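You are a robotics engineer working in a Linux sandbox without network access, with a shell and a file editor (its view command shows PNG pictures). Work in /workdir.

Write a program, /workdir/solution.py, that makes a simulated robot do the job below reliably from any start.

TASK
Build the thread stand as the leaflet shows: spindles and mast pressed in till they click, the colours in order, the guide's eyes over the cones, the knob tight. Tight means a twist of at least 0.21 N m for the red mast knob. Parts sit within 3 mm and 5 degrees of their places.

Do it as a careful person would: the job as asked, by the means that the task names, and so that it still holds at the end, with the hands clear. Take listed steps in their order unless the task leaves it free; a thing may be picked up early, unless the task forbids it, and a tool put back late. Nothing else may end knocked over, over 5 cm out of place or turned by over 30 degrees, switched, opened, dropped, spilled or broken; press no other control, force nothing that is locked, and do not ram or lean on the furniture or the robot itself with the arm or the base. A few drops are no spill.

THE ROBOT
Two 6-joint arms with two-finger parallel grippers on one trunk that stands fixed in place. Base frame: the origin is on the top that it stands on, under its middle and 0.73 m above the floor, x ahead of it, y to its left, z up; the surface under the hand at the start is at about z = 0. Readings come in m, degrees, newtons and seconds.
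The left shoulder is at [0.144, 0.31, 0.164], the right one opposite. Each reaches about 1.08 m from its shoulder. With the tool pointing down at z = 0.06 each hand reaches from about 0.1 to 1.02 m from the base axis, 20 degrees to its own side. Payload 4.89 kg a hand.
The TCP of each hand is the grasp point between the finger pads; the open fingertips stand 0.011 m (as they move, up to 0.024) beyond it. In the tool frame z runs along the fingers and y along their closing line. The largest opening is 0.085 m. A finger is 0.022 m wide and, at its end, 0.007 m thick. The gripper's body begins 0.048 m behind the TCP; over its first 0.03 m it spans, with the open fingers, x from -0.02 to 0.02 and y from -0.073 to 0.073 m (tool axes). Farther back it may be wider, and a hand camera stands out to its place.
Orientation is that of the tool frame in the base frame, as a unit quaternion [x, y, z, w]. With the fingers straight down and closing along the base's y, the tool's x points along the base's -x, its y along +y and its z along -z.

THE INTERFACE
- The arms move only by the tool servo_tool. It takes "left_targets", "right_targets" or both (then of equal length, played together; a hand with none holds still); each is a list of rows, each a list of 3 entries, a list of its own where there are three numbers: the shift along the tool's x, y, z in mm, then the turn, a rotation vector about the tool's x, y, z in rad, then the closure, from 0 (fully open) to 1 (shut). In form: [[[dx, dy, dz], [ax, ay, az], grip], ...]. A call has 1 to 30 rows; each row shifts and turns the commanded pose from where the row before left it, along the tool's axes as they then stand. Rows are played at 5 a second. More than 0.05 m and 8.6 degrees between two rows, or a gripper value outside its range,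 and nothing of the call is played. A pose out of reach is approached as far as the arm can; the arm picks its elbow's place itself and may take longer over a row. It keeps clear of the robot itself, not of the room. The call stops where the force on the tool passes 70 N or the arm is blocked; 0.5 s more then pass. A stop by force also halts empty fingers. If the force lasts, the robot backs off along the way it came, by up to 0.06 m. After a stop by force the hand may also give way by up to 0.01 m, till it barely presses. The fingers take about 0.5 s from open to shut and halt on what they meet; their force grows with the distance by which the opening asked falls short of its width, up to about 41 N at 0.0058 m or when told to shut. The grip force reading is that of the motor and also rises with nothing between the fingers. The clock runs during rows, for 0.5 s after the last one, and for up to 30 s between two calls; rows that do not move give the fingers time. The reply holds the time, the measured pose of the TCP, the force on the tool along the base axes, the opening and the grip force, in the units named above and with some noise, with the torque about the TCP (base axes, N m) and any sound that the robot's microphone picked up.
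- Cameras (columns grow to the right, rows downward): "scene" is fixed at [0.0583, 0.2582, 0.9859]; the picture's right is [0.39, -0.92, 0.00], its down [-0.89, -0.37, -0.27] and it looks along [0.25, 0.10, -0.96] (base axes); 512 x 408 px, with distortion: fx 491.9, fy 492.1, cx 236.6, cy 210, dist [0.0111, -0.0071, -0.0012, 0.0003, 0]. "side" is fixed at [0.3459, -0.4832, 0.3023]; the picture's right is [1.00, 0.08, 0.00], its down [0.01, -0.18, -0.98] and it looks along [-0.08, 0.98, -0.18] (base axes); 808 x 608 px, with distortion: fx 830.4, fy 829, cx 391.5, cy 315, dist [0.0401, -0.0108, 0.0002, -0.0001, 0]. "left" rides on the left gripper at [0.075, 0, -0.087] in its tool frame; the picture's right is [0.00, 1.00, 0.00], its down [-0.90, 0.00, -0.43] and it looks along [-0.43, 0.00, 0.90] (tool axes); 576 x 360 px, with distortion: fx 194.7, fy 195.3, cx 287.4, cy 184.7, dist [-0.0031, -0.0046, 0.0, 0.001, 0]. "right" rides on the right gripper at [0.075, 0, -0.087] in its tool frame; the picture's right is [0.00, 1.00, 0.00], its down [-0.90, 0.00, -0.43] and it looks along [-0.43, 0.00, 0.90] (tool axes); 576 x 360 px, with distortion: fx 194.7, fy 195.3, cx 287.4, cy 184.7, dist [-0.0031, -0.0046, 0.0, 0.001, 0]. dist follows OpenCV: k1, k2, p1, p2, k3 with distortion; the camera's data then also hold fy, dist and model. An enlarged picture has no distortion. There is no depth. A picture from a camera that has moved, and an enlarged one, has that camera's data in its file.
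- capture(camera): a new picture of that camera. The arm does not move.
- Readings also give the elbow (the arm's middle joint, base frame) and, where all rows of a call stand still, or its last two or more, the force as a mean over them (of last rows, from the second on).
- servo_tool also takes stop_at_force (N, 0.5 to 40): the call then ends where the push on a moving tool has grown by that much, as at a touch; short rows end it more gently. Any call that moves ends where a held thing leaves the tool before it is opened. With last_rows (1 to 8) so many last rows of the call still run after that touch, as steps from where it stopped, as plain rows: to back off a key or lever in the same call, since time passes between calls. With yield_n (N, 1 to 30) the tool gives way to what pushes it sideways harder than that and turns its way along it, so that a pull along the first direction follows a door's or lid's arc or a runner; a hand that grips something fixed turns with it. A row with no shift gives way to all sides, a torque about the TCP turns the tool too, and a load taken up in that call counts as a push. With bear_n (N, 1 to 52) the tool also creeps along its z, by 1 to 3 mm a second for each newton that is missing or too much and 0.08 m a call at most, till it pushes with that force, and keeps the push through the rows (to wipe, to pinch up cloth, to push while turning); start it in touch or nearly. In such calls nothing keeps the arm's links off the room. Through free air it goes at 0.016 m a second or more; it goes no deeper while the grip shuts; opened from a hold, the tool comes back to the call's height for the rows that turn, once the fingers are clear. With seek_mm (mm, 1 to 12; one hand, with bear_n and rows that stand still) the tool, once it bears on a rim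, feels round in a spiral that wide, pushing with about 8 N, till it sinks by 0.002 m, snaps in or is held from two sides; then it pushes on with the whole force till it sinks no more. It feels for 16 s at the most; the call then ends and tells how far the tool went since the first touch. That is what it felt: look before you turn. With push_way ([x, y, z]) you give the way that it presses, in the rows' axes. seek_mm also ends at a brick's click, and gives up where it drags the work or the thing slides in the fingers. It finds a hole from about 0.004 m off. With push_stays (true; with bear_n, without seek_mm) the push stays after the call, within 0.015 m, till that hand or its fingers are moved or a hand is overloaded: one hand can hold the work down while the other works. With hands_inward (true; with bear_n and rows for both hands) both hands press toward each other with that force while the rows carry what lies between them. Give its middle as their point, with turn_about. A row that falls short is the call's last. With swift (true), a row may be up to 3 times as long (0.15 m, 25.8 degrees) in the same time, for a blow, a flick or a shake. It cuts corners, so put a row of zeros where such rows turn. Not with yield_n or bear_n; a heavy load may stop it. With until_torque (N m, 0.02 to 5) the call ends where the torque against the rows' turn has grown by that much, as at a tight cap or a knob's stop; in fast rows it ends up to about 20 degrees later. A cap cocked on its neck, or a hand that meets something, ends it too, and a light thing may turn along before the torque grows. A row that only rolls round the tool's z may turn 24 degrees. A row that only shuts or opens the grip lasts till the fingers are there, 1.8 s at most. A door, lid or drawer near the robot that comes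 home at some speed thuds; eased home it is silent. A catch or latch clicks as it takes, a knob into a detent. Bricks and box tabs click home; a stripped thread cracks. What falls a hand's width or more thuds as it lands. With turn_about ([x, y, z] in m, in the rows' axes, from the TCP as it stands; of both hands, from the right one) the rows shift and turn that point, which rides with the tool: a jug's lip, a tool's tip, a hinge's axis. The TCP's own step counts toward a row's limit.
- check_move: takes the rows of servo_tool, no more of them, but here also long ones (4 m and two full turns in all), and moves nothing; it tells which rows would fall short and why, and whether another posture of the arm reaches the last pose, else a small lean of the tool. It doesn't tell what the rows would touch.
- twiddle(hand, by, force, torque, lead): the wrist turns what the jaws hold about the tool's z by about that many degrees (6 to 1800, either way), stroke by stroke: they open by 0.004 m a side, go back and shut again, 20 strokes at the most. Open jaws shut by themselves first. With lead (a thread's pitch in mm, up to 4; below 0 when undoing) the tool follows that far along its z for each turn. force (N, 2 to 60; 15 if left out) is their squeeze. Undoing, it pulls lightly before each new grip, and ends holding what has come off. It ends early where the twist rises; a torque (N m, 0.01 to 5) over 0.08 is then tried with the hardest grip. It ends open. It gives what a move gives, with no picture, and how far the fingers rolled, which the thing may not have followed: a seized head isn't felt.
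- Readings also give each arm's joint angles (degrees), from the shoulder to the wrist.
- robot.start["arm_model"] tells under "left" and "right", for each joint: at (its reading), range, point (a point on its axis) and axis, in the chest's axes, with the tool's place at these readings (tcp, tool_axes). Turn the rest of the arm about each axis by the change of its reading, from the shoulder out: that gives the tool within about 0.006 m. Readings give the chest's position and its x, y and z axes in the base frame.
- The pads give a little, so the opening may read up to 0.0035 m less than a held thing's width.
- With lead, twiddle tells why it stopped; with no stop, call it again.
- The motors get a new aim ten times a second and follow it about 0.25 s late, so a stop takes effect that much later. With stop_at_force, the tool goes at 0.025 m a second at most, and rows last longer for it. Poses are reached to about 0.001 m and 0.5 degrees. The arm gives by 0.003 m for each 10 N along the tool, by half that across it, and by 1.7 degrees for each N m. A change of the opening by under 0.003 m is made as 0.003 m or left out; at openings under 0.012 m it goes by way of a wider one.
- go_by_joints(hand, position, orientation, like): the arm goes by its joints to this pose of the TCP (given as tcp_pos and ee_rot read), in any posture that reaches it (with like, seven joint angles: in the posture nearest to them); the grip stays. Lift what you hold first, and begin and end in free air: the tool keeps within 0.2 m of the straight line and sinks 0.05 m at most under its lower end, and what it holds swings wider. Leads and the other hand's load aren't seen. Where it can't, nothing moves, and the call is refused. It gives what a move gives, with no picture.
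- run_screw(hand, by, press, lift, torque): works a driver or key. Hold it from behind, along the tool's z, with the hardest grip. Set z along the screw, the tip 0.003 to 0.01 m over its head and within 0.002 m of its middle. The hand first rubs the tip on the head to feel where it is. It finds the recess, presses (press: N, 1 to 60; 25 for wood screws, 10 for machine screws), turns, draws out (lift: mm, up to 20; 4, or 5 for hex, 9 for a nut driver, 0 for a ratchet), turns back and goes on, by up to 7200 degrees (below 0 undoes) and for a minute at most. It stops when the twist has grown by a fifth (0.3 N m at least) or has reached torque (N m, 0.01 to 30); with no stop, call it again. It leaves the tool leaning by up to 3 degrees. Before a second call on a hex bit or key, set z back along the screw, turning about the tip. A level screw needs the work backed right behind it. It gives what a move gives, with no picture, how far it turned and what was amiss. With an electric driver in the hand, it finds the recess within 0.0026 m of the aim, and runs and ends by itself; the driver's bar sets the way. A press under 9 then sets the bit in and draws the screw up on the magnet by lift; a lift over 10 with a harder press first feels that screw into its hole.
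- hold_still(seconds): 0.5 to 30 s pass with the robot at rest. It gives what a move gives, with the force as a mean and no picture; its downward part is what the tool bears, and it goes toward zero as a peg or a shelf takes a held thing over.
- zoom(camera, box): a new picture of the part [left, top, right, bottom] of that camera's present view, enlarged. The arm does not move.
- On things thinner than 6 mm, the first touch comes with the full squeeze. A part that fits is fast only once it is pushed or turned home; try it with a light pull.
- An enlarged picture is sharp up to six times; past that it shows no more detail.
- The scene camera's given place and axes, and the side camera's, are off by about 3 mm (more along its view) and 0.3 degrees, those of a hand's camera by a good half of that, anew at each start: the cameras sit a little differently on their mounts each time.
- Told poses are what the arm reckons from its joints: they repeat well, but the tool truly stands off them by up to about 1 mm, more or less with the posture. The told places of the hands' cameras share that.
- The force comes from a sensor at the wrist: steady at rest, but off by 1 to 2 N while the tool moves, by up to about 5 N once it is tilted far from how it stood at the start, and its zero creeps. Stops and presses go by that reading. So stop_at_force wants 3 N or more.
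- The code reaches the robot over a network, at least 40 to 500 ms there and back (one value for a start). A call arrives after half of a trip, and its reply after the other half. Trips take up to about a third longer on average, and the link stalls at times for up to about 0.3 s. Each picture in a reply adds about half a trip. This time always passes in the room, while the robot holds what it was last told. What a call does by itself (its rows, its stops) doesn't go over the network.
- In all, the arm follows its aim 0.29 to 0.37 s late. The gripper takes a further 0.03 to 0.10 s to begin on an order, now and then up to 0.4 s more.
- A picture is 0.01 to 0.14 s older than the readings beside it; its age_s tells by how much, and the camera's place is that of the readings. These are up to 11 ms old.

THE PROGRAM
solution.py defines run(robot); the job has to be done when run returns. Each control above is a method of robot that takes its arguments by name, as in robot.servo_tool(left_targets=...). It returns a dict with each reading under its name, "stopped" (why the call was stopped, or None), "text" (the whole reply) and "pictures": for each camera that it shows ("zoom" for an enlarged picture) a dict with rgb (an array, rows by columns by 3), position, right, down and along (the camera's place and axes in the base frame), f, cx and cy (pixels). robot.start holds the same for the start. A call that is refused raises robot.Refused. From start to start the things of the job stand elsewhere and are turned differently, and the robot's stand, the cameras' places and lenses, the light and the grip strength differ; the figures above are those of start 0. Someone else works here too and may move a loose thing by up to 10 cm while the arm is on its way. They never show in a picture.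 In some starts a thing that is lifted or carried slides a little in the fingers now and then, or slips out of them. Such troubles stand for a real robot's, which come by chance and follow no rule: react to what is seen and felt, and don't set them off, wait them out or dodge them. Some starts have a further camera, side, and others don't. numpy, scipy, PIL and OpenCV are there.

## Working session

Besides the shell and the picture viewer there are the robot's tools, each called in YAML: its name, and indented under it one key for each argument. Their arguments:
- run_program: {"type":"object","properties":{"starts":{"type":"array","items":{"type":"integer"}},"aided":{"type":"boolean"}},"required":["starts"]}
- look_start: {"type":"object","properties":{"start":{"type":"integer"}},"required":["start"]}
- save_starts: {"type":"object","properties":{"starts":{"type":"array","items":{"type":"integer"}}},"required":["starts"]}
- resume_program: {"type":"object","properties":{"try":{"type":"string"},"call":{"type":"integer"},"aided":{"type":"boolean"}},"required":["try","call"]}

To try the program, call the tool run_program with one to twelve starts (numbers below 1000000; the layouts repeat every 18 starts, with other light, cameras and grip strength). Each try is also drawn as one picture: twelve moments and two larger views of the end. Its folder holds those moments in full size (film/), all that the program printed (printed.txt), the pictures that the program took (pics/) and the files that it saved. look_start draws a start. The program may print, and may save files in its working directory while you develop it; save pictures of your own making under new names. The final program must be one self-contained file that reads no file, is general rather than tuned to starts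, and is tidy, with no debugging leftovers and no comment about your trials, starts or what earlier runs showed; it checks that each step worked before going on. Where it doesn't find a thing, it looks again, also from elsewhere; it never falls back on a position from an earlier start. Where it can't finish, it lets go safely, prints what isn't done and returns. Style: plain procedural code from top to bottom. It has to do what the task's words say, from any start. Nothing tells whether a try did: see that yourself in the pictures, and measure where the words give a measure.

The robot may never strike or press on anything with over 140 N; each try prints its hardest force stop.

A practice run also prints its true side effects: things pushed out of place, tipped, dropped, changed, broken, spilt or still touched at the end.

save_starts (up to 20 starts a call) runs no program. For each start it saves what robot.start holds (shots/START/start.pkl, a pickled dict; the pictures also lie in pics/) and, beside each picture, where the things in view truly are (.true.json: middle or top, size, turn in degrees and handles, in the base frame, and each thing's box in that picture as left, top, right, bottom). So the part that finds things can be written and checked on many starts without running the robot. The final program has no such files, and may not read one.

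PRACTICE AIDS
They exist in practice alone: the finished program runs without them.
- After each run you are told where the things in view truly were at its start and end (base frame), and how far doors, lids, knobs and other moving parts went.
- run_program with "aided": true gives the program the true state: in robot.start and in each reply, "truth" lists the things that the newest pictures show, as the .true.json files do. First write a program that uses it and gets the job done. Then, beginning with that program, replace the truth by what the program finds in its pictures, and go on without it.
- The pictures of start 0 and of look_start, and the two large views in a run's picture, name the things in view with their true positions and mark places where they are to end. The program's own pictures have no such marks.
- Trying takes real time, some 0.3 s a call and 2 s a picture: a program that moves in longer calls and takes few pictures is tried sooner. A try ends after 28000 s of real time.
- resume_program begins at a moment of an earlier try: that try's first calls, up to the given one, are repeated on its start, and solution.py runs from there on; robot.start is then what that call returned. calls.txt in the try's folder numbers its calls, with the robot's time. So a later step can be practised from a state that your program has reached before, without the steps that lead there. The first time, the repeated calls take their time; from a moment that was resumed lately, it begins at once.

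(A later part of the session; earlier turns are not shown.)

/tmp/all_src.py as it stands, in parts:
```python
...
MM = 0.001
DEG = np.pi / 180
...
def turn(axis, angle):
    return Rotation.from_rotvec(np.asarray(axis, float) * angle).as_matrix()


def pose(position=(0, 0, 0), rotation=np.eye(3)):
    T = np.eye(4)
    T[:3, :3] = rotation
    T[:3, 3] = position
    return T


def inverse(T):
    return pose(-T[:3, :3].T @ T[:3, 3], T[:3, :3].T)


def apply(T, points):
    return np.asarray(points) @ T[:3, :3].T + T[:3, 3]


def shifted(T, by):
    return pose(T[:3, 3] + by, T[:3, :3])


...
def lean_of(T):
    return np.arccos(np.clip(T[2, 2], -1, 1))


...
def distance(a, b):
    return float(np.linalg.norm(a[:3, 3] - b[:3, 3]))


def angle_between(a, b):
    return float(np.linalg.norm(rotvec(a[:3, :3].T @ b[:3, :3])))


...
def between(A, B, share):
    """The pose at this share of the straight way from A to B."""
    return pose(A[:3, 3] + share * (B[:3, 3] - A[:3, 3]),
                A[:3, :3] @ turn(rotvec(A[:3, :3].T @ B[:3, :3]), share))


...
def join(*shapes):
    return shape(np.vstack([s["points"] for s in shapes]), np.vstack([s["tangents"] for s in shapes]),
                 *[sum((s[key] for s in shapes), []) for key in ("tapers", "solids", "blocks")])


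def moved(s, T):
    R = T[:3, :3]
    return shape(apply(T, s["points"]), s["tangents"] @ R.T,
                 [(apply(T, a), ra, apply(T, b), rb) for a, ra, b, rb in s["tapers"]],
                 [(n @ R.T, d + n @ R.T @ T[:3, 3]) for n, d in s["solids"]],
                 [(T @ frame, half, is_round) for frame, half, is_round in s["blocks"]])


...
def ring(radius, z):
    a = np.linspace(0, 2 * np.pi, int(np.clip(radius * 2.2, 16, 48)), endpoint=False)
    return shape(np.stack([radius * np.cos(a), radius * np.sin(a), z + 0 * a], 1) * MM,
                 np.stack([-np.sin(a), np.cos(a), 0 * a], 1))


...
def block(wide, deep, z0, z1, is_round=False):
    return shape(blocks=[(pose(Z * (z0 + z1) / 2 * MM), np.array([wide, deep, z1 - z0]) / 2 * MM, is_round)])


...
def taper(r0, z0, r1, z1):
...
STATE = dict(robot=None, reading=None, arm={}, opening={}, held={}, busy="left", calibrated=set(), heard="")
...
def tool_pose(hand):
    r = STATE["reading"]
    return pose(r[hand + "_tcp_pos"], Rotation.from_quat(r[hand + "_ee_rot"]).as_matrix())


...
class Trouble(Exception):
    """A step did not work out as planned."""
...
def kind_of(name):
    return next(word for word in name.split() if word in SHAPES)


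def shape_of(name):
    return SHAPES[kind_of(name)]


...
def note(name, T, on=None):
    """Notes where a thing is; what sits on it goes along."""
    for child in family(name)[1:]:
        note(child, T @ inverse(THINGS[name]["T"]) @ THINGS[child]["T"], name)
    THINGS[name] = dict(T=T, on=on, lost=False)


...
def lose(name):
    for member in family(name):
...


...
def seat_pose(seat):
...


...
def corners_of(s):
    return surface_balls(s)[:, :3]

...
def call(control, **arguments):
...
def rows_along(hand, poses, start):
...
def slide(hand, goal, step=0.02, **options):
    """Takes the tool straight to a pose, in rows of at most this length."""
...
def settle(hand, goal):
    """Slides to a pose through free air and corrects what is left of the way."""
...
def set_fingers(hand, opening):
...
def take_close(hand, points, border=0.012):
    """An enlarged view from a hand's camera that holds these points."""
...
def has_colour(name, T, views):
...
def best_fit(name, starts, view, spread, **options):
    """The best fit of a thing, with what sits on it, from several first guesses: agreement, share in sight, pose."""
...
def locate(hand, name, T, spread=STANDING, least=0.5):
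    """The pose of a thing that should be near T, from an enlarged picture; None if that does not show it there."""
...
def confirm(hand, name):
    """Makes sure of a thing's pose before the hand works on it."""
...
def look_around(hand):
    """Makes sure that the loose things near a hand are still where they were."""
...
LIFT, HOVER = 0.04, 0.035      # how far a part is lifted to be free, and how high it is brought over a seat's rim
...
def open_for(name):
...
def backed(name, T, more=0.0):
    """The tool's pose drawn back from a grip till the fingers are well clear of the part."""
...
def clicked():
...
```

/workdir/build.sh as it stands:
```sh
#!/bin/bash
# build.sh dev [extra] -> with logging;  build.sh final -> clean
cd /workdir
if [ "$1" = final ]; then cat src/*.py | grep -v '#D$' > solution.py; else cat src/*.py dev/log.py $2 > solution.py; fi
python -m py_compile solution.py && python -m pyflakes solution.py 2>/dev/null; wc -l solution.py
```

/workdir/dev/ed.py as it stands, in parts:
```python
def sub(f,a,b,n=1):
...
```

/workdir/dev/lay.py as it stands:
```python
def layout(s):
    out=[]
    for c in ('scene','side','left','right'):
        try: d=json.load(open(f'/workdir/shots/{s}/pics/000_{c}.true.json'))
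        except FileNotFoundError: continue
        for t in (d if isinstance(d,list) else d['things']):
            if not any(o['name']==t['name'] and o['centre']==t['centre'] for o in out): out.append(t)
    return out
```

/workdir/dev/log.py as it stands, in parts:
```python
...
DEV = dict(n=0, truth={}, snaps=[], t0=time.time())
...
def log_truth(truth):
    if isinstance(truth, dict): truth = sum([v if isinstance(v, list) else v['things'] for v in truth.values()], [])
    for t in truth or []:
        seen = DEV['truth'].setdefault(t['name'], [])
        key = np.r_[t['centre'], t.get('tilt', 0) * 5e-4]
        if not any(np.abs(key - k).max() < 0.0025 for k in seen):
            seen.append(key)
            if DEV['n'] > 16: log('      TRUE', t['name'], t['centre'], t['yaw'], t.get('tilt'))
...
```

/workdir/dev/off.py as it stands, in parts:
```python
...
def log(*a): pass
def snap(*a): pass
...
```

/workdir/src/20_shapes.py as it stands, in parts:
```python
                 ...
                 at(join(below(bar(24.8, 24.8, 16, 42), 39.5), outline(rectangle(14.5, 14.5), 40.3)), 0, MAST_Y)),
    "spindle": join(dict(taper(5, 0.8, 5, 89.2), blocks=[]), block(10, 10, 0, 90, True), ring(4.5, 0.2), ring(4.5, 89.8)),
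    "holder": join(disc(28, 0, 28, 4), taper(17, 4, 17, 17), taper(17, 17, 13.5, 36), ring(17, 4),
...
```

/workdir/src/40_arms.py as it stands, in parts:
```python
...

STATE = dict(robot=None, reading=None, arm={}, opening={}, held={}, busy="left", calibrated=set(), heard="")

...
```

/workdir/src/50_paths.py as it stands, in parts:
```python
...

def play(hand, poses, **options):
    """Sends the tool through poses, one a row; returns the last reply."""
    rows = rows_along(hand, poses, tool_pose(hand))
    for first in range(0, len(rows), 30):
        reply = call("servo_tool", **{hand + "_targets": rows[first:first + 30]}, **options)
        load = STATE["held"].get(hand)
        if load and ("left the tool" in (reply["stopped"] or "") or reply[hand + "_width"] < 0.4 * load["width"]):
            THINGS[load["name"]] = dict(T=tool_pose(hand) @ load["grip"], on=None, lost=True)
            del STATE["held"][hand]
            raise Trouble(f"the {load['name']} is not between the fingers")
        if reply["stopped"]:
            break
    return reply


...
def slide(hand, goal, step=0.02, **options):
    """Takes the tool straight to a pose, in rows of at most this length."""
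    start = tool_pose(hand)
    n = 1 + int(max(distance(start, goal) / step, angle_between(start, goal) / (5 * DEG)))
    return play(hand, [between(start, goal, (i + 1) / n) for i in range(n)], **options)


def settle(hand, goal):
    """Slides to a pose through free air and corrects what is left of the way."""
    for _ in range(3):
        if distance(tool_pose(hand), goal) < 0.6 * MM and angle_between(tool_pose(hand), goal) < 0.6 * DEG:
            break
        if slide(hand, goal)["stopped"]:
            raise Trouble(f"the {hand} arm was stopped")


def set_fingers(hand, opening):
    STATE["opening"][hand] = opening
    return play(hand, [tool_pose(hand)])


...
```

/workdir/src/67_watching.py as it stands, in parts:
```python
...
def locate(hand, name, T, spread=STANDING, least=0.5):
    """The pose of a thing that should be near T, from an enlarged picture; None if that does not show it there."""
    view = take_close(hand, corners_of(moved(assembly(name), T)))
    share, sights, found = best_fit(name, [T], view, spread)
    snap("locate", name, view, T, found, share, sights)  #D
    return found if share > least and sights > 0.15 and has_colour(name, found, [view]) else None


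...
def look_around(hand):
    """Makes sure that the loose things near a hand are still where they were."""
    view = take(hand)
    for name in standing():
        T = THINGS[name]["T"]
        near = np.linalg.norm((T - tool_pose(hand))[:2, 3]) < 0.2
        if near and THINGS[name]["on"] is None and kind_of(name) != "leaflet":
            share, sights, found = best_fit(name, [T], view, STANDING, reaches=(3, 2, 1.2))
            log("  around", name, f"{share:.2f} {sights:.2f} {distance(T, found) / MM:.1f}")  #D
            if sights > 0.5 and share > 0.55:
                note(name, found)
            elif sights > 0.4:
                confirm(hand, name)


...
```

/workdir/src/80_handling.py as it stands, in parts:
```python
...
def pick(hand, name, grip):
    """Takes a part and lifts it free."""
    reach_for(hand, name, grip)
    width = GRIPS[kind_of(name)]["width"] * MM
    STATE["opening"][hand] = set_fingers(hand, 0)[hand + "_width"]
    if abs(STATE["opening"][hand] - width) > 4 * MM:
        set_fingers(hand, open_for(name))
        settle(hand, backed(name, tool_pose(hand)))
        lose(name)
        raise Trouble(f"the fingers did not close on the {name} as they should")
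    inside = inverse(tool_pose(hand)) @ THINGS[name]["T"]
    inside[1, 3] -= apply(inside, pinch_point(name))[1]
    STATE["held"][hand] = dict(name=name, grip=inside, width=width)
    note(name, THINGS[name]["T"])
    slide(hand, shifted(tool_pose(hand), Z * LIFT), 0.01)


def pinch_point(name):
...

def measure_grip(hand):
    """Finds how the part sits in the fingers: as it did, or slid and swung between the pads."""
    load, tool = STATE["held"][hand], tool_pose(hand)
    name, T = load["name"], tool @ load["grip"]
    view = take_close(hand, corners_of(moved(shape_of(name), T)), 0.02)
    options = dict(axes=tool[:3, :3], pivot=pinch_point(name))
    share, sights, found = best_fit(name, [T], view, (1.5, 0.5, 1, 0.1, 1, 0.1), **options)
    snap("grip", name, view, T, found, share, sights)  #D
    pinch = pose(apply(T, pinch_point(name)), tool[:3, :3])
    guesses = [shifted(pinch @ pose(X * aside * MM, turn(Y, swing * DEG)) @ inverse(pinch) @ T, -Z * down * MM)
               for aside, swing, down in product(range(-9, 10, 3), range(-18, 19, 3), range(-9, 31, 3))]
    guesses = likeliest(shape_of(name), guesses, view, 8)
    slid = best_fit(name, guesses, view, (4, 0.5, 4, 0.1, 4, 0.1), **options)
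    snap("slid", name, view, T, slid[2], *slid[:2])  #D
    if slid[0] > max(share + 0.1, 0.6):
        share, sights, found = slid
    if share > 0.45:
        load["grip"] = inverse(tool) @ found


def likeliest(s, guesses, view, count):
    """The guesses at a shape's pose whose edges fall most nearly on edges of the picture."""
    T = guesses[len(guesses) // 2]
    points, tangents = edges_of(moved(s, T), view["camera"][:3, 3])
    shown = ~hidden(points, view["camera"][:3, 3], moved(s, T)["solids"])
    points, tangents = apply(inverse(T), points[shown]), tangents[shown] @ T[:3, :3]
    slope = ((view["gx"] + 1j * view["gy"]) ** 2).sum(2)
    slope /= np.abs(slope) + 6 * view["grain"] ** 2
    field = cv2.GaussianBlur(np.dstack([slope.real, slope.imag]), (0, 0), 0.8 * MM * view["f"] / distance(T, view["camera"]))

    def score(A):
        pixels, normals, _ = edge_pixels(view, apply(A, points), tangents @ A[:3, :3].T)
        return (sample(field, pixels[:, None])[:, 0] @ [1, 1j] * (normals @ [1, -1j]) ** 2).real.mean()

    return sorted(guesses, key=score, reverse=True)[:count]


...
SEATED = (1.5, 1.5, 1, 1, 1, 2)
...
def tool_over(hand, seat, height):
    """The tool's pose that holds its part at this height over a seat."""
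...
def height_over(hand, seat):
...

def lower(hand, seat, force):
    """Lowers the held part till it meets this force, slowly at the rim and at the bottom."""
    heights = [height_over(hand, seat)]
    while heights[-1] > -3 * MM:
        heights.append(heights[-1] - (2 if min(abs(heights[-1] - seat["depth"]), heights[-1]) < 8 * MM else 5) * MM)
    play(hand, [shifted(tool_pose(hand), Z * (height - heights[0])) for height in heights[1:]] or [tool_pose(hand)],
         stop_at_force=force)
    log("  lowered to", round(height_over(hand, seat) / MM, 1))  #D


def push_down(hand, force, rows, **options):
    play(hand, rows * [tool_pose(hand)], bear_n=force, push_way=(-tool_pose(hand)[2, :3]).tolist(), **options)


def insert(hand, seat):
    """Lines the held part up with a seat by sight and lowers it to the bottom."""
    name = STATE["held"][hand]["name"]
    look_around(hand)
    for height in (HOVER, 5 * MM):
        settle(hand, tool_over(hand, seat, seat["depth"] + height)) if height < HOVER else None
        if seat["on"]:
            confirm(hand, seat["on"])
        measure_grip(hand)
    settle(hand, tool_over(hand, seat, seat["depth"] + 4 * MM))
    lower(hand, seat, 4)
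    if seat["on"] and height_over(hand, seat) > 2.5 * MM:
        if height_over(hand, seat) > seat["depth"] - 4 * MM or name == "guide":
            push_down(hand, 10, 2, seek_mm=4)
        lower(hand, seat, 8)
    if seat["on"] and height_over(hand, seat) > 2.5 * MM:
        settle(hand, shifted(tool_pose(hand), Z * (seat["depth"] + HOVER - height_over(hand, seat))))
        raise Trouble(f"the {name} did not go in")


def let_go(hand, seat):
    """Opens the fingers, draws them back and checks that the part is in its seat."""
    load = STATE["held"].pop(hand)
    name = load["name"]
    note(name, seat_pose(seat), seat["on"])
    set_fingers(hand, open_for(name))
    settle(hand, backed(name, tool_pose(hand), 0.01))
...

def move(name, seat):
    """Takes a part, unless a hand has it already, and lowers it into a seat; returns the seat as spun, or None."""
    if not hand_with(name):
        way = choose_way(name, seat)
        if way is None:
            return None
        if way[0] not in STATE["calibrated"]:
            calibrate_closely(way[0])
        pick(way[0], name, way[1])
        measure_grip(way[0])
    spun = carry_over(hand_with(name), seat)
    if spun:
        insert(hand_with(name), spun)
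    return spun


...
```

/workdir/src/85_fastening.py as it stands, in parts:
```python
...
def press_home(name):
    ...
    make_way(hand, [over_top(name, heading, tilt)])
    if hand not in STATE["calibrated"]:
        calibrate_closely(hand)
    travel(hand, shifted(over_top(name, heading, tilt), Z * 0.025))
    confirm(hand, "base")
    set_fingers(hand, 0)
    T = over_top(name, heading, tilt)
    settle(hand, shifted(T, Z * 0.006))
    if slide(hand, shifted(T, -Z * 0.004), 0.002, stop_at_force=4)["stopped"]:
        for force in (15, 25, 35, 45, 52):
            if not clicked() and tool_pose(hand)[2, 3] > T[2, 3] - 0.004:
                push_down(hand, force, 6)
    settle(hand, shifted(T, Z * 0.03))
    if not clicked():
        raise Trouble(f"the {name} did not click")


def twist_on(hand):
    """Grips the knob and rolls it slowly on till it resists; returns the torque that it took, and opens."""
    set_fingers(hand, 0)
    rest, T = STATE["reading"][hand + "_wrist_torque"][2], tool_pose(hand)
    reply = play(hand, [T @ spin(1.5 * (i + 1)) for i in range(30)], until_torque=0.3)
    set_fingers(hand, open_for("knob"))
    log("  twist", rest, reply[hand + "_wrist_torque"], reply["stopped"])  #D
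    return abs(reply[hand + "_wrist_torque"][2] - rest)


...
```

```bash
cd /workdir && cat dev/off.py && cut -c1-210 runs/017_start30/log.txt | sed -n 14,140p
```

```text
exec(open('/workdir/dev/tools.py').read()); exec(open('/workdir/dev/lay.py').read())
KIND={'thread stand base':'base','black cone holder':'holder','steel spindle':'spindle','square mast':'mast','white thread guide':'guide','red mast knob':'knob','spindle block':'rack','pink thread cone':'cone','cream thread cone':'cone','teal thread cone':'cone'}
def log(*a): pass
def snap(*a): pass
def log_call(*a): pass
def dev_begin(*a): pass
def truth_things(truth):
    out={};n={}
    for t in truth:
        k=KIND.get(t['name']);c=t['centre']
        if not k: continue
        T=P(c[0],c[1],c[2]-t['size'][2]/2,t['yaw'])
        if k=='guide': T=T@pose((0,.0295,0))
        if k in('rack',): T=T@P(0,0,0,90)
        name=t['name'].split()[0]+' cone' if k=='cone' else k
        if k in('holder','spindle'):
            if any(distance(T,o['T'])<.004 for nn,o in out.items() if k in nn): continue
            n[k]=n.get(k,0)+1; name=f'{k} {n[k]}'
        out[name]=dict(T=T,on='rack' if k in('spindle','mast') else None,lost=False)
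    return out
def setup(s):
    st=pickle.load(open(f'/workdir/shots/{s}/start.pkl','rb')); THINGS.clear(); ROOM['cameras'].clear(); STATE['held'].clear(); STATE['calibrated'].clear()
    STATE.update(reading=dict(st),busy='left'); read_arm_model(st); read_cameras(st)
    for h in HANDS: STATE['opening'][h]=.085
    tru=layout(s); THINGS.update(truth_things(tru))
    if 'rack' not in THINGS: note('rack2',THINGS['mast']['T']@P(0,0,-.01,90)@P(-RACK_X[3]*MM,0,0)); THINGS['rack']=THINGS.pop('rack2')
    drum=[t for t in tru if t['name']=='red drum'][0]['centre']; ROOM['wall']=drum[1]+.75-.003
    L=[t for t in tru if 'leaflet' in t['name']]
    note('leaflet 1',(P(*L[0]['centre'][:2],0,L[0]['yaw']) if L else P(.62,drum[1]+.4,0,-90))@P(0,-.0965,0))
    note('leaflet 2',P(.5,drum[1]-.2,0,-90)); note('drum',P(*drum[:2],0)); note('roll',P(drum[0]-.135,drum[1],0))
    return st
DATA={s%18:f for f in glob.glob('/workdir/runs/01[23]_start*/log.pkl') for s in [int(f.split('start')[1].split('/')[0])]}
def survey_views(l,names=HANDS):
    return [revive(v) for v in pickle.load(open(DATA[l],'rb')) if v['name'] in names]
find leaflet 1 [(np.float64(0.19), '(531.0,-352.8,0.0) y-90.6 l0.0'), (np.float64(0.19), '(515.5,236.9,0.0) y-89.9 l0.0')]
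find leaflet 2 [(np.float64(0.19), '(515.5,236.9,0.0) y-89.9 l0.0')]
find rack [(np.float64(0.12), '(278.0,428.0,-0.0) y168.9 l0.0'), (np.float64(0.08), '(396.4,-383.1,0.0) y89.2 l0.0')]
find guide [(np.float64(0.14), '(469.6,250.7,-0.0) y-94.1 l0.0'), (np.float64(0.09), '(262.2,-477.0,0.0) y91.6 l0.0')]
find pink cone [(np.float64(0.22), '(430.3,-27.3,0.0) y0.0 l0.0')]
find cream cone [(np.float64(0.25), '(326.4,-2.5,0.0) y11.0 l0.0'), (np.float64(0.07), '(419.6,-304.8,0.0) y-0.0 l0.0')]
find teal cone [(np.float64(0.13), '(147.9,143.2,-0.0) y-0.5 l0.0')]
find holder 1 [(np.float64(0.3), '(455.5,106.7,0.0) y0.0 l0.0'), (np.float64(0.21), '(172.8,31.2,-0.0) y-0.0 l0.0')]
find holder 2 [(np.float64(0.21), '(172.8,31.2,-0.0) y-0.0 l0.0'), (np.float64(0.17), '(179.1,260.8,0.0) y-0.0 l0.0')]
find holder 3 [(np.float64(0.17), '(179.1,260.8,0.0) y-0.0 l0.0'), (np.float64(0.15), '(589.2,-597.1,-0.0) y0.0 l0.0')]
find knob [(np.float64(0.2), '(418.2,434.8,0.0) y-2.5 l0.0')]
find base [(np.float64(0.38), '(300.4,254.4,-0.0) y-89.2 l0.0')]
find drum [(np.float64(0.43), '(424.3,-149.7,0.0) y-0.0 l0.0'), (np.float64(0.06), '(286.5,-145.1,-0.0) y0.0 l0.0')]
find roll [(np.float64(0.34), '(289.2,-149.6,-0.0) y5.2 l0.0')]
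find leaflet 1 [(np.float64(0.26), '(516.1,238.6,0.0) y-90.1 l0.0'), (np.float64(0.23), '(532.7,-352.8,-0.0) y-90.2 l0.0')]
find leaflet 2 [(np.float64(0.23), '(532.7,-352.8,-0.0) y-90.2 l0.0')]
find rack [(np.float64(0.32), '(276.1,428.7,0.0) y169.3 l0.0'), (np.float64(0.07), '(398.2,-383.2,0.0) y89.4 l0.0')]
find guide [(np.float64(0.26), '(469.9,251.3,0.0) y-93.6 l0.0'), (np.float64(0.09), '(264.2,-477.3,0.0) y91.7 l0.0')]
find pink cone [(np.float64(0.33), '(431.3,-26.8,0.0) y-0.0 l0.0')]
find cream cone [(np.float64(0.38), '(326.6,-2.6,-0.0) y1.7 l0.0'), (np.float64(0.07), '(421.0,-304.4,0.0) y-0.0 l0.0')]
find teal cone [(np.float64(0.3), '(148.6,141.3,0.0) y-4.1 l0.0')]
find holder 1 [(np.float64(0.43), '(456.0,108.0,-0.0) y-0.0 l0.0'), (np.float64(0.4), '(172.8,30.2,-0.0) y-0.0 l0.0')]
find holder 2 [(np.float64(0.4), '(172.8,30.2,-0.0) y-0.0 l0.0'), (np.float64(0.35), '(177.7,260.8,-0.0) y-0.0 l0.0')]
find holder 3 [(np.float64(0.35), '(177.7,260.8,-0.0) y-0.0 l0.0'), (np.float64(0.15), '(592.0,-596.4,-0.0) y-0.0 l0.0')]
find knob [(np.float64(0.37), '(417.6,436.8,-0.0) y2.0 l0.0')]
== step spindle 3
      TRUE blue tape roll [0.29, -0.15, 0.024] -90.0 0
    #18 t69 l n17  [137.4, 130.1, 639.6] F [0.1, 0.1, 0.1] w85.3 
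  way spindle 3 right tilt 15 [True, True, True, True]
    #20 t72 r n10  [300.2, 255.5, 181.4] F [0.3, -0.3, 0.8] w85.3 
  locate #21 base a0.98 s1.00 (300.3,256.0,-0.4) y-89.2 l0.0 d[-0.1, 1.6, -0.4, 0.0, 0.0, 0.0]
    #23 t76 r n14  [300.7, 255.6, 178.9] F [0.1, -0.2, 0.4] w85.3 
  locate #24 base a0.96 s1.00 (301.1,254.8,-0.4) y-89.2 l0.0 d[0.9, -1.2, 0.0, -0.0, -0.0, -0.0]
    #26 t83 r n26  [300.5, 255.6, 178.4] F [-0.1, -0.2, 0.5] w85.3 
  locate #27 base a0.96 s1.00 (300.0,255.0,-0.3) y-89.3 l0.0 d[-1.2, 0.3, 0.1, 0.0, 0.0, -0.1]
mount right 3 [-0.24  0.4  -0.94  0.06  0.08 -0.19]
    #29 t88 r n17  [280.4, 416.6, 155.1] F [0.3, 0.4, 1.1] w27.7 
  around base 0.93 0.92 1.1
  around rack 0.79 0.72 0.7
  around holder 3 0.00 0.00 0.0
  around knob 0.93 0.39 1.1
  locate #31 spindle 3 a0.80 s0.72 (300.3,424.6,9.7) y-10.7 l0.0 d[-0.4, 0.4, -0.0, -0.0, -0.0, 0.0]
    #32 t89 r n1  [282.2, 418.9, 145.6] F [0.2, 0.5, 0.8] w27.7 
    #33 t90 r n1  [283.0, 418.7, 146.9] F [0.2, 0.5, 0.8] w27.7 
    #34 t91 r n1  [283.0, 418.5, 145.7] F [-0.1, 0.6, 1.1] w27.7 
    #35 t94 r n11 {'stop_at_force': 5} [295.9, 422.9, 93.6] F [-0.1, 0.7, 0.7] w27.7 
    #36 t95 r n1  [295.8, 422.9, 93.9] F [0.0, 0.7, 1.5] w10.1 
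      TRUE steel spindle [0.302, 0.425, 0.095] -101.0 0
    #37 t96 r n4  [296.0, 423.1, 133.5] F [0.4, 0.7, -0.3] w10.1 
  grip #38 spindle 3 a0.84 s0.68 (300.9,425.3,49.6) y-10.7 l0.4 d[0.3, 0.6, 0.3, -0.1, 0.3, 0.0]
  slid #38 spindle 3 a0.95 s0.74 (303.0,426.1,45.9) y-10.8 l3.0 d[2.5, 1.4, -3.4, -1.0, 2.9, 0.0]
      TRUE steel spindle [0.273, 0.183, 0.117] -104.0 3
    #40 t100 r n12  [265.4, 181.2, 155.7] F [0.2, 0.7, 0.7] w10.1 
  around base 0.93 0.96 0.3
  around cream cone 0.90 1.00 0.2
  around teal cone 0.00 0.00 0.3
  around holder 2 0.00 0.00 0.0
  around holder 3 0.82 1.00 0.1
  locate #42 base a0.94 s0.96 (301.3,255.2,-0.3) y-89.2 l0.0 d[0.2, 0.5, -0.0, 0.1, -0.0, 0.0]
  grip #43 spindle 3 a0.95 s0.72 (277.4,185.3,68.6) y-14.1 l0.3 d[0.3, -0.2, -0.1, 0.0, -0.1, -0.0]
  slid #43 spindle 3 a0.97 s0.75 (278.6,185.6,66.8) y-14.1 l1.2 d[1.5, 0.1, -1.9, -0.4, 1.2, 0.0]
      TRUE steel spindle [0.274, 0.186, 0.087] -104.0 3
    #44 t103 r n2  [266.5, 184.1, 125.6] F [0.1, 1.0, 0.7] w10.1 
    #45 t104 r n1  [265.8, 183.0, 125.4] F [0.3, 0.5, 0.8] w10.1 
  locate #46 base a0.91 s0.84 (301.3,255.4,-0.2) y-89.1 l0.1 d[-0.0, 0.2, 0.1, 0.0, -0.0, 0.1]
  grip #47 spindle 3 a0.98 s0.74 (277.3,186.6,38.5) y-14.1 l0.3 d[-0.0, 0.1, 0.3, -0.1, 0.1, 0.0]
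  slid #47 spindle 3 a1.00 s0.72 (277.1,186.5,38.8) y-14.1 l0.2 d[-0.2, 0.1, 0.6, 0.0, -0.1, 0.0]
    #48 t105 r n1  [265.7, 182.9, 125.2] F [0.2, 0.9, 0.4] w10.1 
    #49 t106 r n1  [265.9, 183.2, 124.2] F [0.3, 0.7, 0.6] w10.1 
      TRUE steel spindle [0.274, 0.185, 0.077] -104.0 5
    #50 t108 r n11 {'stop_at_force': 4} [266.2, 182.6, 115.4] F [0.3, 0.6, 0.2] w10.1 ['stopped in row 7 (right hand): FORCE']
  lowered to 12.8
      TRUE steel spindle [0.275, 0.186, 0.068] -104.0 5
    #51 t110 r n7 {'stop_at_force': 8} [266.0, 183.1, 106.4] F [0.7, 0.6, 1.3] w10.1 ['stopped in row 7 (right hand): FORCE']
  lowered to 3.8
    #52 t112 r n3  [266.0, 182.8, 156.1] F [0.3, 0.6, -0.1] w10.1 
    #53 t113 r n1  [265.8, 183.1, 155.1] F [0.0, 0.5, 0.1] w10.1 
!! trouble the spindle 3 did not go in
== step spindle 3
    #55 t114 r n4  [266.0, 183.2, 155.7] F [0.3, 0.6, 0.0] w10.1 
  around base 0.93 0.96 0.6
  around cream cone 0.90 1.00 0.2
  around teal cone 0.00 0.00 0.0
  around holder 2 0.00 0.00 0.0
  around holder 3 0.82 1.00 0.3
  locate #57 base a0.95 s0.96 (301.2,255.4,-0.3) y-89.2 l0.1 d[0.3, 0.5, -0.2, 0.0, -0.0, 0.0]
  grip #58 spindle 3 a0.96 s0.70 (279.9,187.8,68.5) y-14.1 l1.5 d[2.0, 0.4, -0.4, 0.4, -1.3, -0.0]
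  slid #58 spindle 3 a1.00 s0.77 (281.9,188.3,65.9) y-14.1 l0.2 d[4.0, 0.9, -2.9, -0.1, 0.2, 0.0]
    #59 t116 r n2  [265.2, 183.1, 126.3] F [0.2, 0.4, 0.2] w10.1 
  locate #60 base a0.92 s0.83 (301.2,255.4,-0.3) y-89.1 l0.1 d[-0.0, 0.0, -0.1, 0.0, -0.0, 0.1]
  grip #61 spindle 3 a0.99 s0.74 (277.3,187.2,38.7) y-14.2 l0.4 d[-0.1, 0.1, -0.1, 0.0, -0.1, -0.0]
  slid #61 spindle 3 a1.00 s0.75 (277.7,187.3,38.2) y-14.2 l0.1 d[0.3, 0.2, -0.6, -0.1, 0.2, 0.0]
    #62 t118 r n1  [266.6, 183.3, 125.2] F [-0.1, 0.4, 0.2] w10.1 
    #63 t119 r n1  [265.8, 182.6, 125.0] F [0.3, 0.6, 0.2] w10.1 
    #64 t121 r n11 {'stop_at_force': 4} [266.5, 183.0, 115.8] F [1.2, 1.1, 0.9] w10.1 ['stopped in row 7 (right hand): FORCE']
  lowered to 12.7
    #65 t123 r n7 {'stop_at_force': 8} [266.0, 183.1, 107.1] F [0.7, 0.7, 1.7] w10.1 ['stopped in row 7 (right hand): FORCE']
  lowered to 4.0
    #66 t124 r n3  [265.4, 182.7, 156.5] F [-0.1, 0.7, 0.2] w10.1 
      TRUE steel spindle [0.274, 0.186, 0.118] -104.0 5
    #67 t125 r n1  [266.0, 183.4, 156.5] F [0.2, 0.5, -0.3] w10.1 
!! trouble the spindle 3 did not go in
== step spindle 3
    #69 t127 r n4  [266.3, 183.5, 156.2] F [-0.2, 0.6, -0.2] w10.1 
  around base 0.94 0.94 0.8
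  around cream cone 0.92 1.00 0.1
  around teal cone 1.00 0.07 0.5
  around holder 2 0.00 0.00 0.0
  around holder 3 0.82 1.00 0.3
  locate #71 base a0.94 s0.94 (301.1,255.1,-0.5) y-89.2 l0.1 d[0.3, 0.5, -0.2, 0.0, -0.0, -0.0]
  grip #72 spindle 3 a1.00 s0.74 (279.6,188.0,68.0) y-13.7 l1.4 d[2.2, 0.7, -0.4, 0.5, -1.6, -0.0]
  slid #72 spindle 3 a1.00 s0.74 (279.9,188.0,68.1) y-13.7 l1.7 d[2.5, 0.8, -0.3, 0.6, -1.9, -0.0]
    #73 t129 r n2  [265.9, 182.8, 126.7] F [-0.1, 0.8, 0.4] w10.1 
  locate #74 base a0.92 s0.81 (301.0,255.2,-0.4) y-89.2 l0.1 d[-0.0, 0.1, 0.1, 0.0, -0.0, 0.0]
  grip #75 spindle 3 a0.97 s0.73 (277.4,187.3,38.5) y-14.3 l0.6 d[0.0, -0.3, 0.3, -0.0, 0.0, 0.0]
  slid #75 spindle 3 a0.98 s0.77 (278.2,187.5,37.2) y-14.3 l0.9 d[0.8, -0.0, -1.1, -0.2, 0.9, 0.0]
    #76 t130 r n1  [265.5, 182.5, 125.3] F [0.3, 0.4, 0.6] w10.1 
    #77 t131 r n1  [266.6, 183.5, 125.1] F [0.5, 0.4, 0.1] w10.1 
    #78 t132 r n1  [265.8, 182.7, 125.8] F [0.5, 0.8, -0.4] w10.1 
    #79 t135 r n12 {'stop_at_force': 4} [266.0, 183.2, 116.3] F [0.6, 1.0, 0.6] w10.1 ['stopped in row 8 (right hand): FORCE']
  lowered to 12.7
    #80 t137 r n7 {'stop_at_force': 8} [265.6, 183.3, 107.5] F [0.7, 0.6, 1.9] w10.1 ['stopped in row 7 (right hand): FORCE']
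  lowered to 4.0
    #81 t138 r n3  [265.5, 183.0, 156.8] F [-0.1, 1.1, -0.2] w10.1 
!! trouble the spindle 3 did not go in
== step spindle 3
    #83 t140 r n4  [266.6, 182.6, 156.3] F [-0.3, 0.8, 0.0] w10.1 
```

```bash
cd /workdir && cat dev/tools.py dev/ed.py; grep -h -o "commanded pose now[^']*" runs/01[01]*/printed.txt | sort | uniq -c | sort -rn | head -5; python dev/sn.py 017_start30 31 38 47
```

```text
import json,glob,pickle,sys,time,numpy as np,cv2
from PIL import Image
src=''.join(open(f).read() for f in sorted(glob.glob('/workdir/src/*.py')))
exec(compile(src,'/tmp/all_src.py','exec')); open('/tmp/all_src.py','w').write(src)
def load(f):
    c=json.load(open(f.replace('.png','.json')))
    for k in('position','right','down','along'): c[k]=np.array(c[k])
    c['rgb']=np.array(Image.open(f).convert('RGB')); return c
def overlay(view,items,k=1.0,others=(),label=None,crop=False):
    im=cv2.resize(np.clip(view['image'],0,255).astype('u1'),None,fx=k,fy=k,interpolation=cv2.INTER_CUBIC)
    allp=[]
    for s,T in items:
        p,t,_=visible_edges(view,moved(s,T),others)
        if not len(p): continue
        u,n,sc=edge_pixels(view,p,t); off,pw=seek_edges(view,u,n,max(1,.5e-3*np.median(sc))); allp.append(u)
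        for a,o,w in zip(u,off,pw):
            ok=w>2 and abs(o)<max(1,.5e-3*np.median(sc))
            cv2.circle(im,tuple(np.round(((a+.5)*k-.5)*16).astype(int).tolist()),14,(0,255,0) if ok else (255,0,255),-1,cv2.LINE_AA,4)
    if label: cv2.putText(im,label,(4,14),0,.45,(255,255,0),1,cv2.LINE_AA)
    return im
def sheet(ims,cols,w,out='/workdir/v/a.png'):
    ims=[cv2.resize(i,(w,int(i.shape[0]*w/i.shape[1])),interpolation=cv2.INTER_AREA if i.shape[1]>w else cv2.INTER_CUBIC) for i in ims]
    rows=[ims[i:i+cols] for i in range(0,len(ims),cols)]
    W=np.zeros((sum(max(i.shape[0] for i in r) for r in rows),w*cols,3),'u1');y=0
    for r in rows:
        for j,i in enumerate(r): W[y:y+i.shape[0],j*w:(j+1)*w]=i
        y+=max(i.shape[0] for i in r)
    Image.fromarray(W).save(out)
def P(x,y,z,yaw=0): return pose((x,y,z),turn(Z,yaw*DEG))
def show(T): return f"({T[0,3]*1e3:.1f},{T[1,3]*1e3:.1f},{T[2,3]*1e3:.1f}) yaw {yaw_of(T)/DEG:.1f} lean {lean_of(T)/DEG:.1f}"
def revive(v):
    v=dict(v); im=v['image'].astype('f4')+.5; v['image']=im; v['gx'],v['gy']=cv2.Scharr(im,-1,1,0)/32,cv2.Scharr(im,-1,0,1)/32; return v
def sub(f,a,b,n=1):
    f='/workdir/src/'+[x for x in __import__('os').listdir('/workdir/src') if x.startswith(f)][0] if '/' not in f else f
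    s=open(f).read(); assert a in s,(f,a); open(f,'w').write(s.replace(a,b) if n==0 else s.replace(a,b,n))
      5 commanded pose now lies on the row
```

View /workdir/v/a.png

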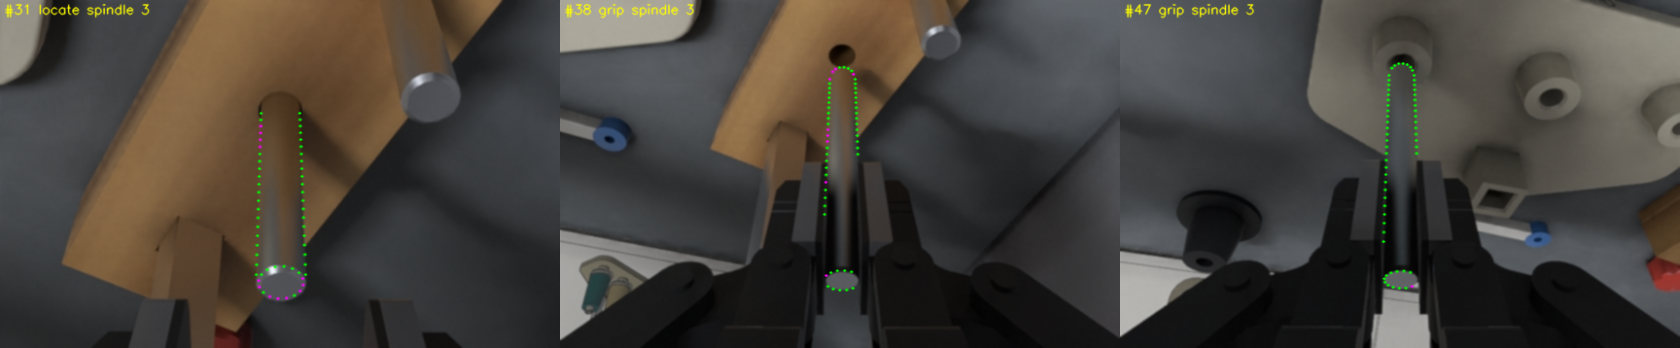

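```bash
cd /workdir && grep -h -o "stopped in row[^]]*" runs/0*/printed.txt | cut -c1-330 | sed 's/row [0-9]*/row N/g' | sort | uniq -c | sort -rn | head -8; grep -n "bear_n" -A2 runs/017_start36/log.txt | cut -c1-260 | head -20
```

```text
     15 stopped in row N (left hand): the force on the tool changed by as much as was asked; the commanded pose now lies on the row's line, as far along as the tool got"
      1 stopped in row N (left hand): the held thing left the tool; the commanded pose is now the measured one)
```

```bash
cd /workdir && cat > /tmp/e1.py <<'EOF'
exec(open('dev/ed.py').read())
sub('20', '''"spindle": join(dict(taper(5, 0.8, 5, 89.2), blocks=[]), block(10, 10, 0, 90, True), ring(4.5, 0.2), ring(4.5, 89.8)),''',
 '''"spindle": join(dict(taper(5, 1, 5, 89), blocks=[]), block(10, 10, 0, 90, True), ring(5, 1), ring(5, 89), ring(4.1, 90)),''')
sub('40', '''opening={}, held={}, busy''', '''opening={}, aim={}, held={}, busy''')
sub('50', '''def play(hand, poses, **options):
    """Sends the tool through poses, one a row; returns the last reply."""
    rows = rows_along(hand, poses, tool_pose(hand))
    for first in range(0, len(rows), 30):
        reply = call("servo_tool", **{hand + "_targets": rows[first:first + 30]}, **options)
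''', '''def aimed(hand):
    """Where the motors aim: near the last goal, unless the tool stands well off that."""
    T = tool_pose(hand)
    aim = STATE["aim"].get(hand, T)
    return between(aim, T, 0.3) if distance(aim, T) < 1.2 * MM and angle_between(aim, T) < DEG else T


def play(hand, poses, **options):
    """Sends the tool through poses, one a row; returns the last reply."""
    rows = rows_along(hand, poses, aimed(hand))
    STATE["aim"][hand] = poses[-1]
    for first in range(0, len(rows), 30):
        reply = call("servo_tool", **{hand + "_targets": rows[first:first + 30]}, **options)
''')
sub('50', '''    start = tool_pose(hand)
    n = 1''', '''    start = aimed(hand)
    n = 1''')
sub('50', '''    for _ in range(3):
        if distance(tool_pose(hand), goal) < 0.6 * MM and angle_between(tool_pose(hand), goal) < 0.6 * DEG:
            break
        if slide(hand, goal)["stopped"]:''', '''    for near in (0.5, 1.2, 1.2):
        if distance(tool_pose(hand), goal) < near * MM and angle_between(tool_pose(hand), goal) < near * DEG:
            break
        if slide(hand, goal)["stopped"]:''')
sub('50', '''return play(hand, [tool_pose(hand)])''', '''return play(hand, [aimed(hand)])''')

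sub('80', '''STATE["held"][hand] = dict(name=name, grip=inside, width=width)''', '''STATE["held"][hand] = dict(name=name, grip=inside, taken=inside, width=width)''')
s = open('src/80_handling.py').read()
a, b = s.index('def measure_grip'), s.index('def likeliest')
s = s[:a] + '''def measure_grip(hand):
    """Finds how the part sits in the fingers: as it did, or slid and swung between the pads."""
    load, tool = STATE["held"][hand], tool_pose(hand)
    name, T = load["name"], tool @ load["taken"]
    view = take_close(hand, corners_of(moved(shape_of(name), T)), 0.02)
    options = dict(axes=tool[:3, :3], pivot=pinch_point(name))
    sway = 0.15 if kind_of(name) == "spindle" else 1      # a spindle's mirroring shaft shows little of its lean
    share, sights, found = best_fit(name, [T], view, (1.5, 0.5, 1, 0.1, sway, 0.1), **options)
    snap("grip", name, view, T, found, share, sights)  #D
    pinch, steps = pose(apply(T, pinch_point(name)), tool[:3, :3]), np.arange(-6, 7) * int(sway)
    guesses = [shifted(pinch @ pose(X * aside * MM, turn(Y, swing * DEG)) @ inverse(pinch) @ T, -Z * down * MM)
               for aside, swing, down in product(set(steps[::2] * 1.5), set(steps * 3), range(-9, 31, 2))]
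    guesses = likeliest(shape_of(name), guesses, view, 8)
    slid = best_fit(name, guesses, view, (4 * sway, 0.5, 4, 0.1, 4 * sway, 0.1), **options)
    snap("slid", name, view, T, slid[2], *slid[:2])  #D
    if slid[0] > max(share + 0.12, 0.65):
        share, sights, found = slid
        load["taken"] = inverse(tool) @ found
    if share > 0.45:
        load["grip"] = inverse(tool) @ found
    log_held(hand)  #D


''' + s[b:]
a, b = s.index('def lower'), s.index('def move(')
s = s[:a] + '''def lower(hand, seat, force):
    """Lowers the held part till it meets this force, slowly at the rim and at the bottom; tells whether it did."""
    heights = [height_over(hand, seat)]
    while len(heights) < 2 or heights[-1] > -4 * MM:
        heights.append(heights[-1] - (2 if min(abs(heights[-1] - seat["depth"]), heights[-1]) < 8 * MM else 5) * MM)
    reply = play(hand, [shifted(aimed(hand), Z * (height - heights[0])) for height in heights[1:]], stop_at_force=force)
    log("  lowered to", round(height_over(hand, seat) / MM, 1))  #D
    return bool(reply["stopped"])


def push_down(hand, force, rows, **options):
    play(hand, rows * [aimed(hand)], bear_n=force, push_way=(-tool_pose(hand)[2, :3]).tolist(), **options)


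def insert(hand, seat):
    """Lines the held part up with a seat by sight and lowers it to the bottom."""
    name = STATE["held"][hand]["name"]
    look_around(hand)
    measure_grip(hand)
    if seat["on"]:
        confirm(hand, seat["on"])
        settle(hand, tool_over(hand, seat, seat["depth"] + 6 * MM))
        confirm(hand, seat["on"])
        measure_grip(hand)
    settle(hand, tool_over(hand, seat, seat["depth"] + 3 * MM))
    touched = lower(hand, seat, 4)
    for force in (8, 14) if seat["on"] else ():
        if touched and height_over(hand, seat) > 2.5 * MM:
            if height_over(hand, seat) > seat["depth"] - 3 * MM or (name == "guide" and force == 8):
                push_down(hand, 10, 2, seek_mm=4)
            touched = lower(hand, seat, force)
    if not touched or (seat["on"] and height_over(hand, seat) > max(seat["depth"] / 3, 2.5 * MM)):
        settle(hand, shifted(tool_pose(hand), Z * (seat["depth"] + HOVER - height_over(hand, seat))))
        raise Trouble(f"the {name} did not go in")


def let_go(hand, seat):
    """Opens the fingers, draws them back and checks that the part is in its seat."""
    name = STATE["held"].pop(hand)["name"]
    note(name, seat_pose(seat), seat["on"])
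    set_fingers(hand, open_for(name))
    settle(hand, backed(name, tool_pose(hand), 0.01))
    T = locate(hand, name, seat_pose(seat), SEATED)
    if not clicked() and (T is None or distance(T, seat_pose(seat)) > 3.5 * MM):
        lose(name)
        raise Trouble(f"the {name} does not sit where it was put")
    if name == "guide" or not seat["on"]:
        note(name, T, seat["on"])


''' + s[b:]
open('src/80_handling.py','w').write(s)
sub('85', '''    if slide(hand, shifted(T, -Z * 0.004), 0.002, stop_at_force=4)["stopped"]:
        for force in (15, 25, 35, 45, 52):
            if not clicked() and tool_pose(hand)[2, 3] > T[2, 3] - 0.004:
                push_down(hand, force, 6)
    settle(hand, shifted(T, Z * 0.03))
''', '''    touched = slide(hand, shifted(T, -Z * 0.004), 0.002, stop_at_force=4)["stopped"]
    for force in (15, 25, 35, 45, 52):
        if touched and not clicked() and tool_pose(hand)[2, 3] > T[2, 3] - 0.004:
            push_down(hand, force, 6)
    settle(hand, shifted(T, Z * 0.03))
    if not touched:
        lose(name)
''')
sub('85', '''    rest, T = STATE["reading"][hand + "_wrist_torque"][2], tool_pose(hand)''', '''    rest, T = STATE["reading"][hand + "_wrist_torque"][2], aimed(hand)''')
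sub('67', '''return found if share > least and sights > 0.15 and has_colour(name, found, [view]) else None''', '''return found if share > least and sights > 0.15 else None''')
sub('67', '''            if sights > 0.5 and share > 0.55:
                note(name, found)
            elif sights > 0.4:''', '''            if sights > 0.5 and share > 0.55:
                note(name, found)
            elif sights > 0.4 and share <= 0.55:''')
sub('dev/log.py', '''def dev_begin''', '''KINDWORD = dict(spindle='steel spindle', holder='black cone holder', cone='thread cone', mast='square mast', guide='white thread guide', knob='red mast knob')
MIDDLE = dict(spindle=(0, 0, .045), holder=(0, 0, .018), cone=(0, 0, .054), mast=(0, 0, .114), guide=(0, -.0295, .009), knob=(0, 0, .01))
def log_held(hand):
    load = STATE['held'][hand]; k = kind_of(load['name']); T = tool_pose(hand) @ load['grip']; c = apply(T, MIDDLE[k])
    ts = [t for t in DEV.get('last', []) if KINDWORD[k] in t['name']]
    if ts:
        t = min(ts, key=lambda t: np.linalg.norm(t['centre'] - c))
        log('      HELD', load['name'], 'true-believed', np.round((t['centre'] - c) * 1e3).tolist(), 'tilt true', t.get('tilt'), f'believed {lean_of(T)/DEG:.1f}')
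def dev_begin''')
sub('dev/log.py', '''    for t in truth or []:
''', '''    if truth: DEV['last'] = truth
    for t in truth or []:
''')
sub('dev/off.py', '''def snap(*a): pass''', '''def snap(*a): pass
def log_held(*a): pass''')
EOF
python /tmp/e1.py && ./build.sh dev
```

```text
1939 solution.py
```

run_program:
  starts: [30,36]
  aided: true

```text
start 30: the program ran to its end; ended at 640 s after 343 calls; force stops 0; side effects: none; picture: runs/018_start30/film.png
truly, at the start (base frame, m): thread stand base middle [0.301, 0.255, 0.021], turned -89.0 degrees; black cone holder middle [0.178, 0.261, 0.018], turned -1.0 degrees; pink thread cone middle [0.432, -0.027, 0.054], turned -40.0 degrees; black cone holder middle [0.457, 0.108, 0.018], turned 59.0 degrees; cream thread cone middle [0.327, -0.003, 0.054], turned -59.0 degrees; black cone holder middle [0.173, 0.03, 0.018], turned -102.0 degrees; teal thread cone middle [0.149, 0.142, 0.054], turned 52.0 degrees; white thread guide middle [0.441, 0.254, 0.009], turned -94.0 degrees; steel spindle middle [0.203, 0.443, 0.055], turned -101.0 degrees; steel spindle middle [0.252, 0.434, 0.055], turned -101.0 degrees; steel spindle middle [0.301, 0.425, 0.055], turned -101.0 degrees; square mast middle [0.354, 0.415, 0.124], turned -101.0 degrees; red mast knob middle [0.419, 0.438, 0.01], turned -90.0 degrees; spindle block middle [0.277, 0.429, 0.017], turned -101.0 degrees; thread stand leaflet middle [0.612, 0.238, 0.133], turned -90.0 degrees; red drum middle [0.425, -0.15, 0.026], turned -90.0 degrees
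truly, at the end (base frame, m): thread stand base middle [0.301, 0.255, 0.021], turned -89.0 degrees; black cone holder middle [0.276, 0.322, 0.052], turned -15.0 degrees; pink thread cone middle [0.276, 0.322, 0.092], turned -10.0 degrees; black cone holder middle [0.277, 0.187, 0.052], turned 75.0 degrees; cream thread cone middle [0.277, 0.255, 0.092], turned -45.0 degrees; black cone holder middle [0.277, 0.255, 0.052], turned -101.0 degrees; teal thread cone middle [0.278, 0.187, 0.092], turned 42.0 degrees; white thread guide middle [0.311, 0.255, 0.225], turned -90.0 degrees; steel spindle middle [0.276, 0.323, 0.061], turned -104.0 degrees; steel spindle middle [0.277, 0.255, 0.061], turned -104.0 degrees; steel spindle middle [0.278, 0.187, 0.061], turned -104.0 degrees; square mast middle [0.341, 0.255, 0.13], turned -89.0 degrees; red mast knob middle [0.341, 0.255, 0.244], turned -144.0 degrees; dispenser leaflet middle [0.629, -0.35, 0.133], turned -90.0 degrees; black brake knob middle [0.455, -0.405, 0.01], turned -90.0 degrees; thread stand leaflet middle [0.612, 0.238, 0.133], turned -90.0 degrees
The thread stand is built.

start 36: the program ran to its end; ended at 626 s after 456 calls; force stops 0; side effects: none; picture: runs/018_start36/film.png
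truly, at the start (base frame, m): thread stand base middle [0.248, 0.332, 0.021], turned -16.0 degrees; black cone holder middle [0.188, 0.146, 0.018], turned 24.0 degrees; pink thread cone middle [0.484, 0.092, 0.054], turned 87.0 degrees; black cone holder middle [0.305, 0.145, 0.018], turned -95.0 degrees; cream thread cone middle [0.19, 0.036, 0.054], turned 170.0 degrees; black cone holder middle [0.432, 0.248, 0.018], turned -164.0 degrees; teal thread cone middle [0.399, 0.076, 0.054], turned 32.0 degrees; white thread guide middle [0.438, 0.407, 0.009], turned 86.0 degrees; steel spindle middle [0.181, 0.52, 0.055], turned -88.0 degrees; steel spindle middle [0.231, 0.522, 0.055], turned -88.0 degrees; steel spindle middle [0.281, 0.523, 0.055], turned -88.0 degrees; square mast middle [0.334, 0.525, 0.124], turned -88.0 degrees; red mast knob middle [0.291, 0.634, 0.01], turned -128.0 degrees; red drum middle [0.425, -0.05, 0.026], turned -90.0 degrees; blue tape roll middle [0.29, -0.05, 0.024], turned -90.0 degrees; spindle block middle [0.256, 0.522, 0.017], turned -88.0 degrees
truly, at the end (base frame, m): thread stand base middle [0.247, 0.338, 0.021], turned -14.0 degrees; black cone holder middle [0.176, 0.331, 0.052], turned 55.0 degrees; pink thread cone middle [0.175, 0.331, 0.092], turned 132.0 degrees; black cone holder middle [0.242, 0.313, 0.052], turned -80.0 degrees; cream thread cone middle [0.241, 0.313, 0.092], turned -159.0 degrees; black cone holder middle [0.308, 0.297, 0.052], turned -162.0 degrees; teal thread cone middle [0.308, 0.297, 0.092], turned 56.0 degrees; white thread guide middle [0.303, 0.117, 0.009], turned -14.0 degrees; steel spindle middle [0.175, 0.331, 0.061], turned -134.0 degrees; steel spindle middle [0.241,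 0.314, 0.061], turned -149.0 degrees; steel spindle middle [0.307, 0.297, 0.061], turned -149.0 degrees; square mast middle [0.257, 0.376, 0.13], turned -15.0 degrees; red mast knob middle [0.24, 0.215, 0.01], turned 143.0 degrees; blue tape roll middle [0.29, -0.05, 0.024], turned -90.0 degrees; red drum middle [0.425, -0.05, 0.026], turned -90.0 degrees; white spacer middle [0.455, -0.165, 0.004], turned -90.0 degrees
the guide did not go in
the guide did not go in
the guide did not go in
the guide did not go in
the guide did not go in
the guide did not go in
the guide did not go in
Not done: guide, knob
```

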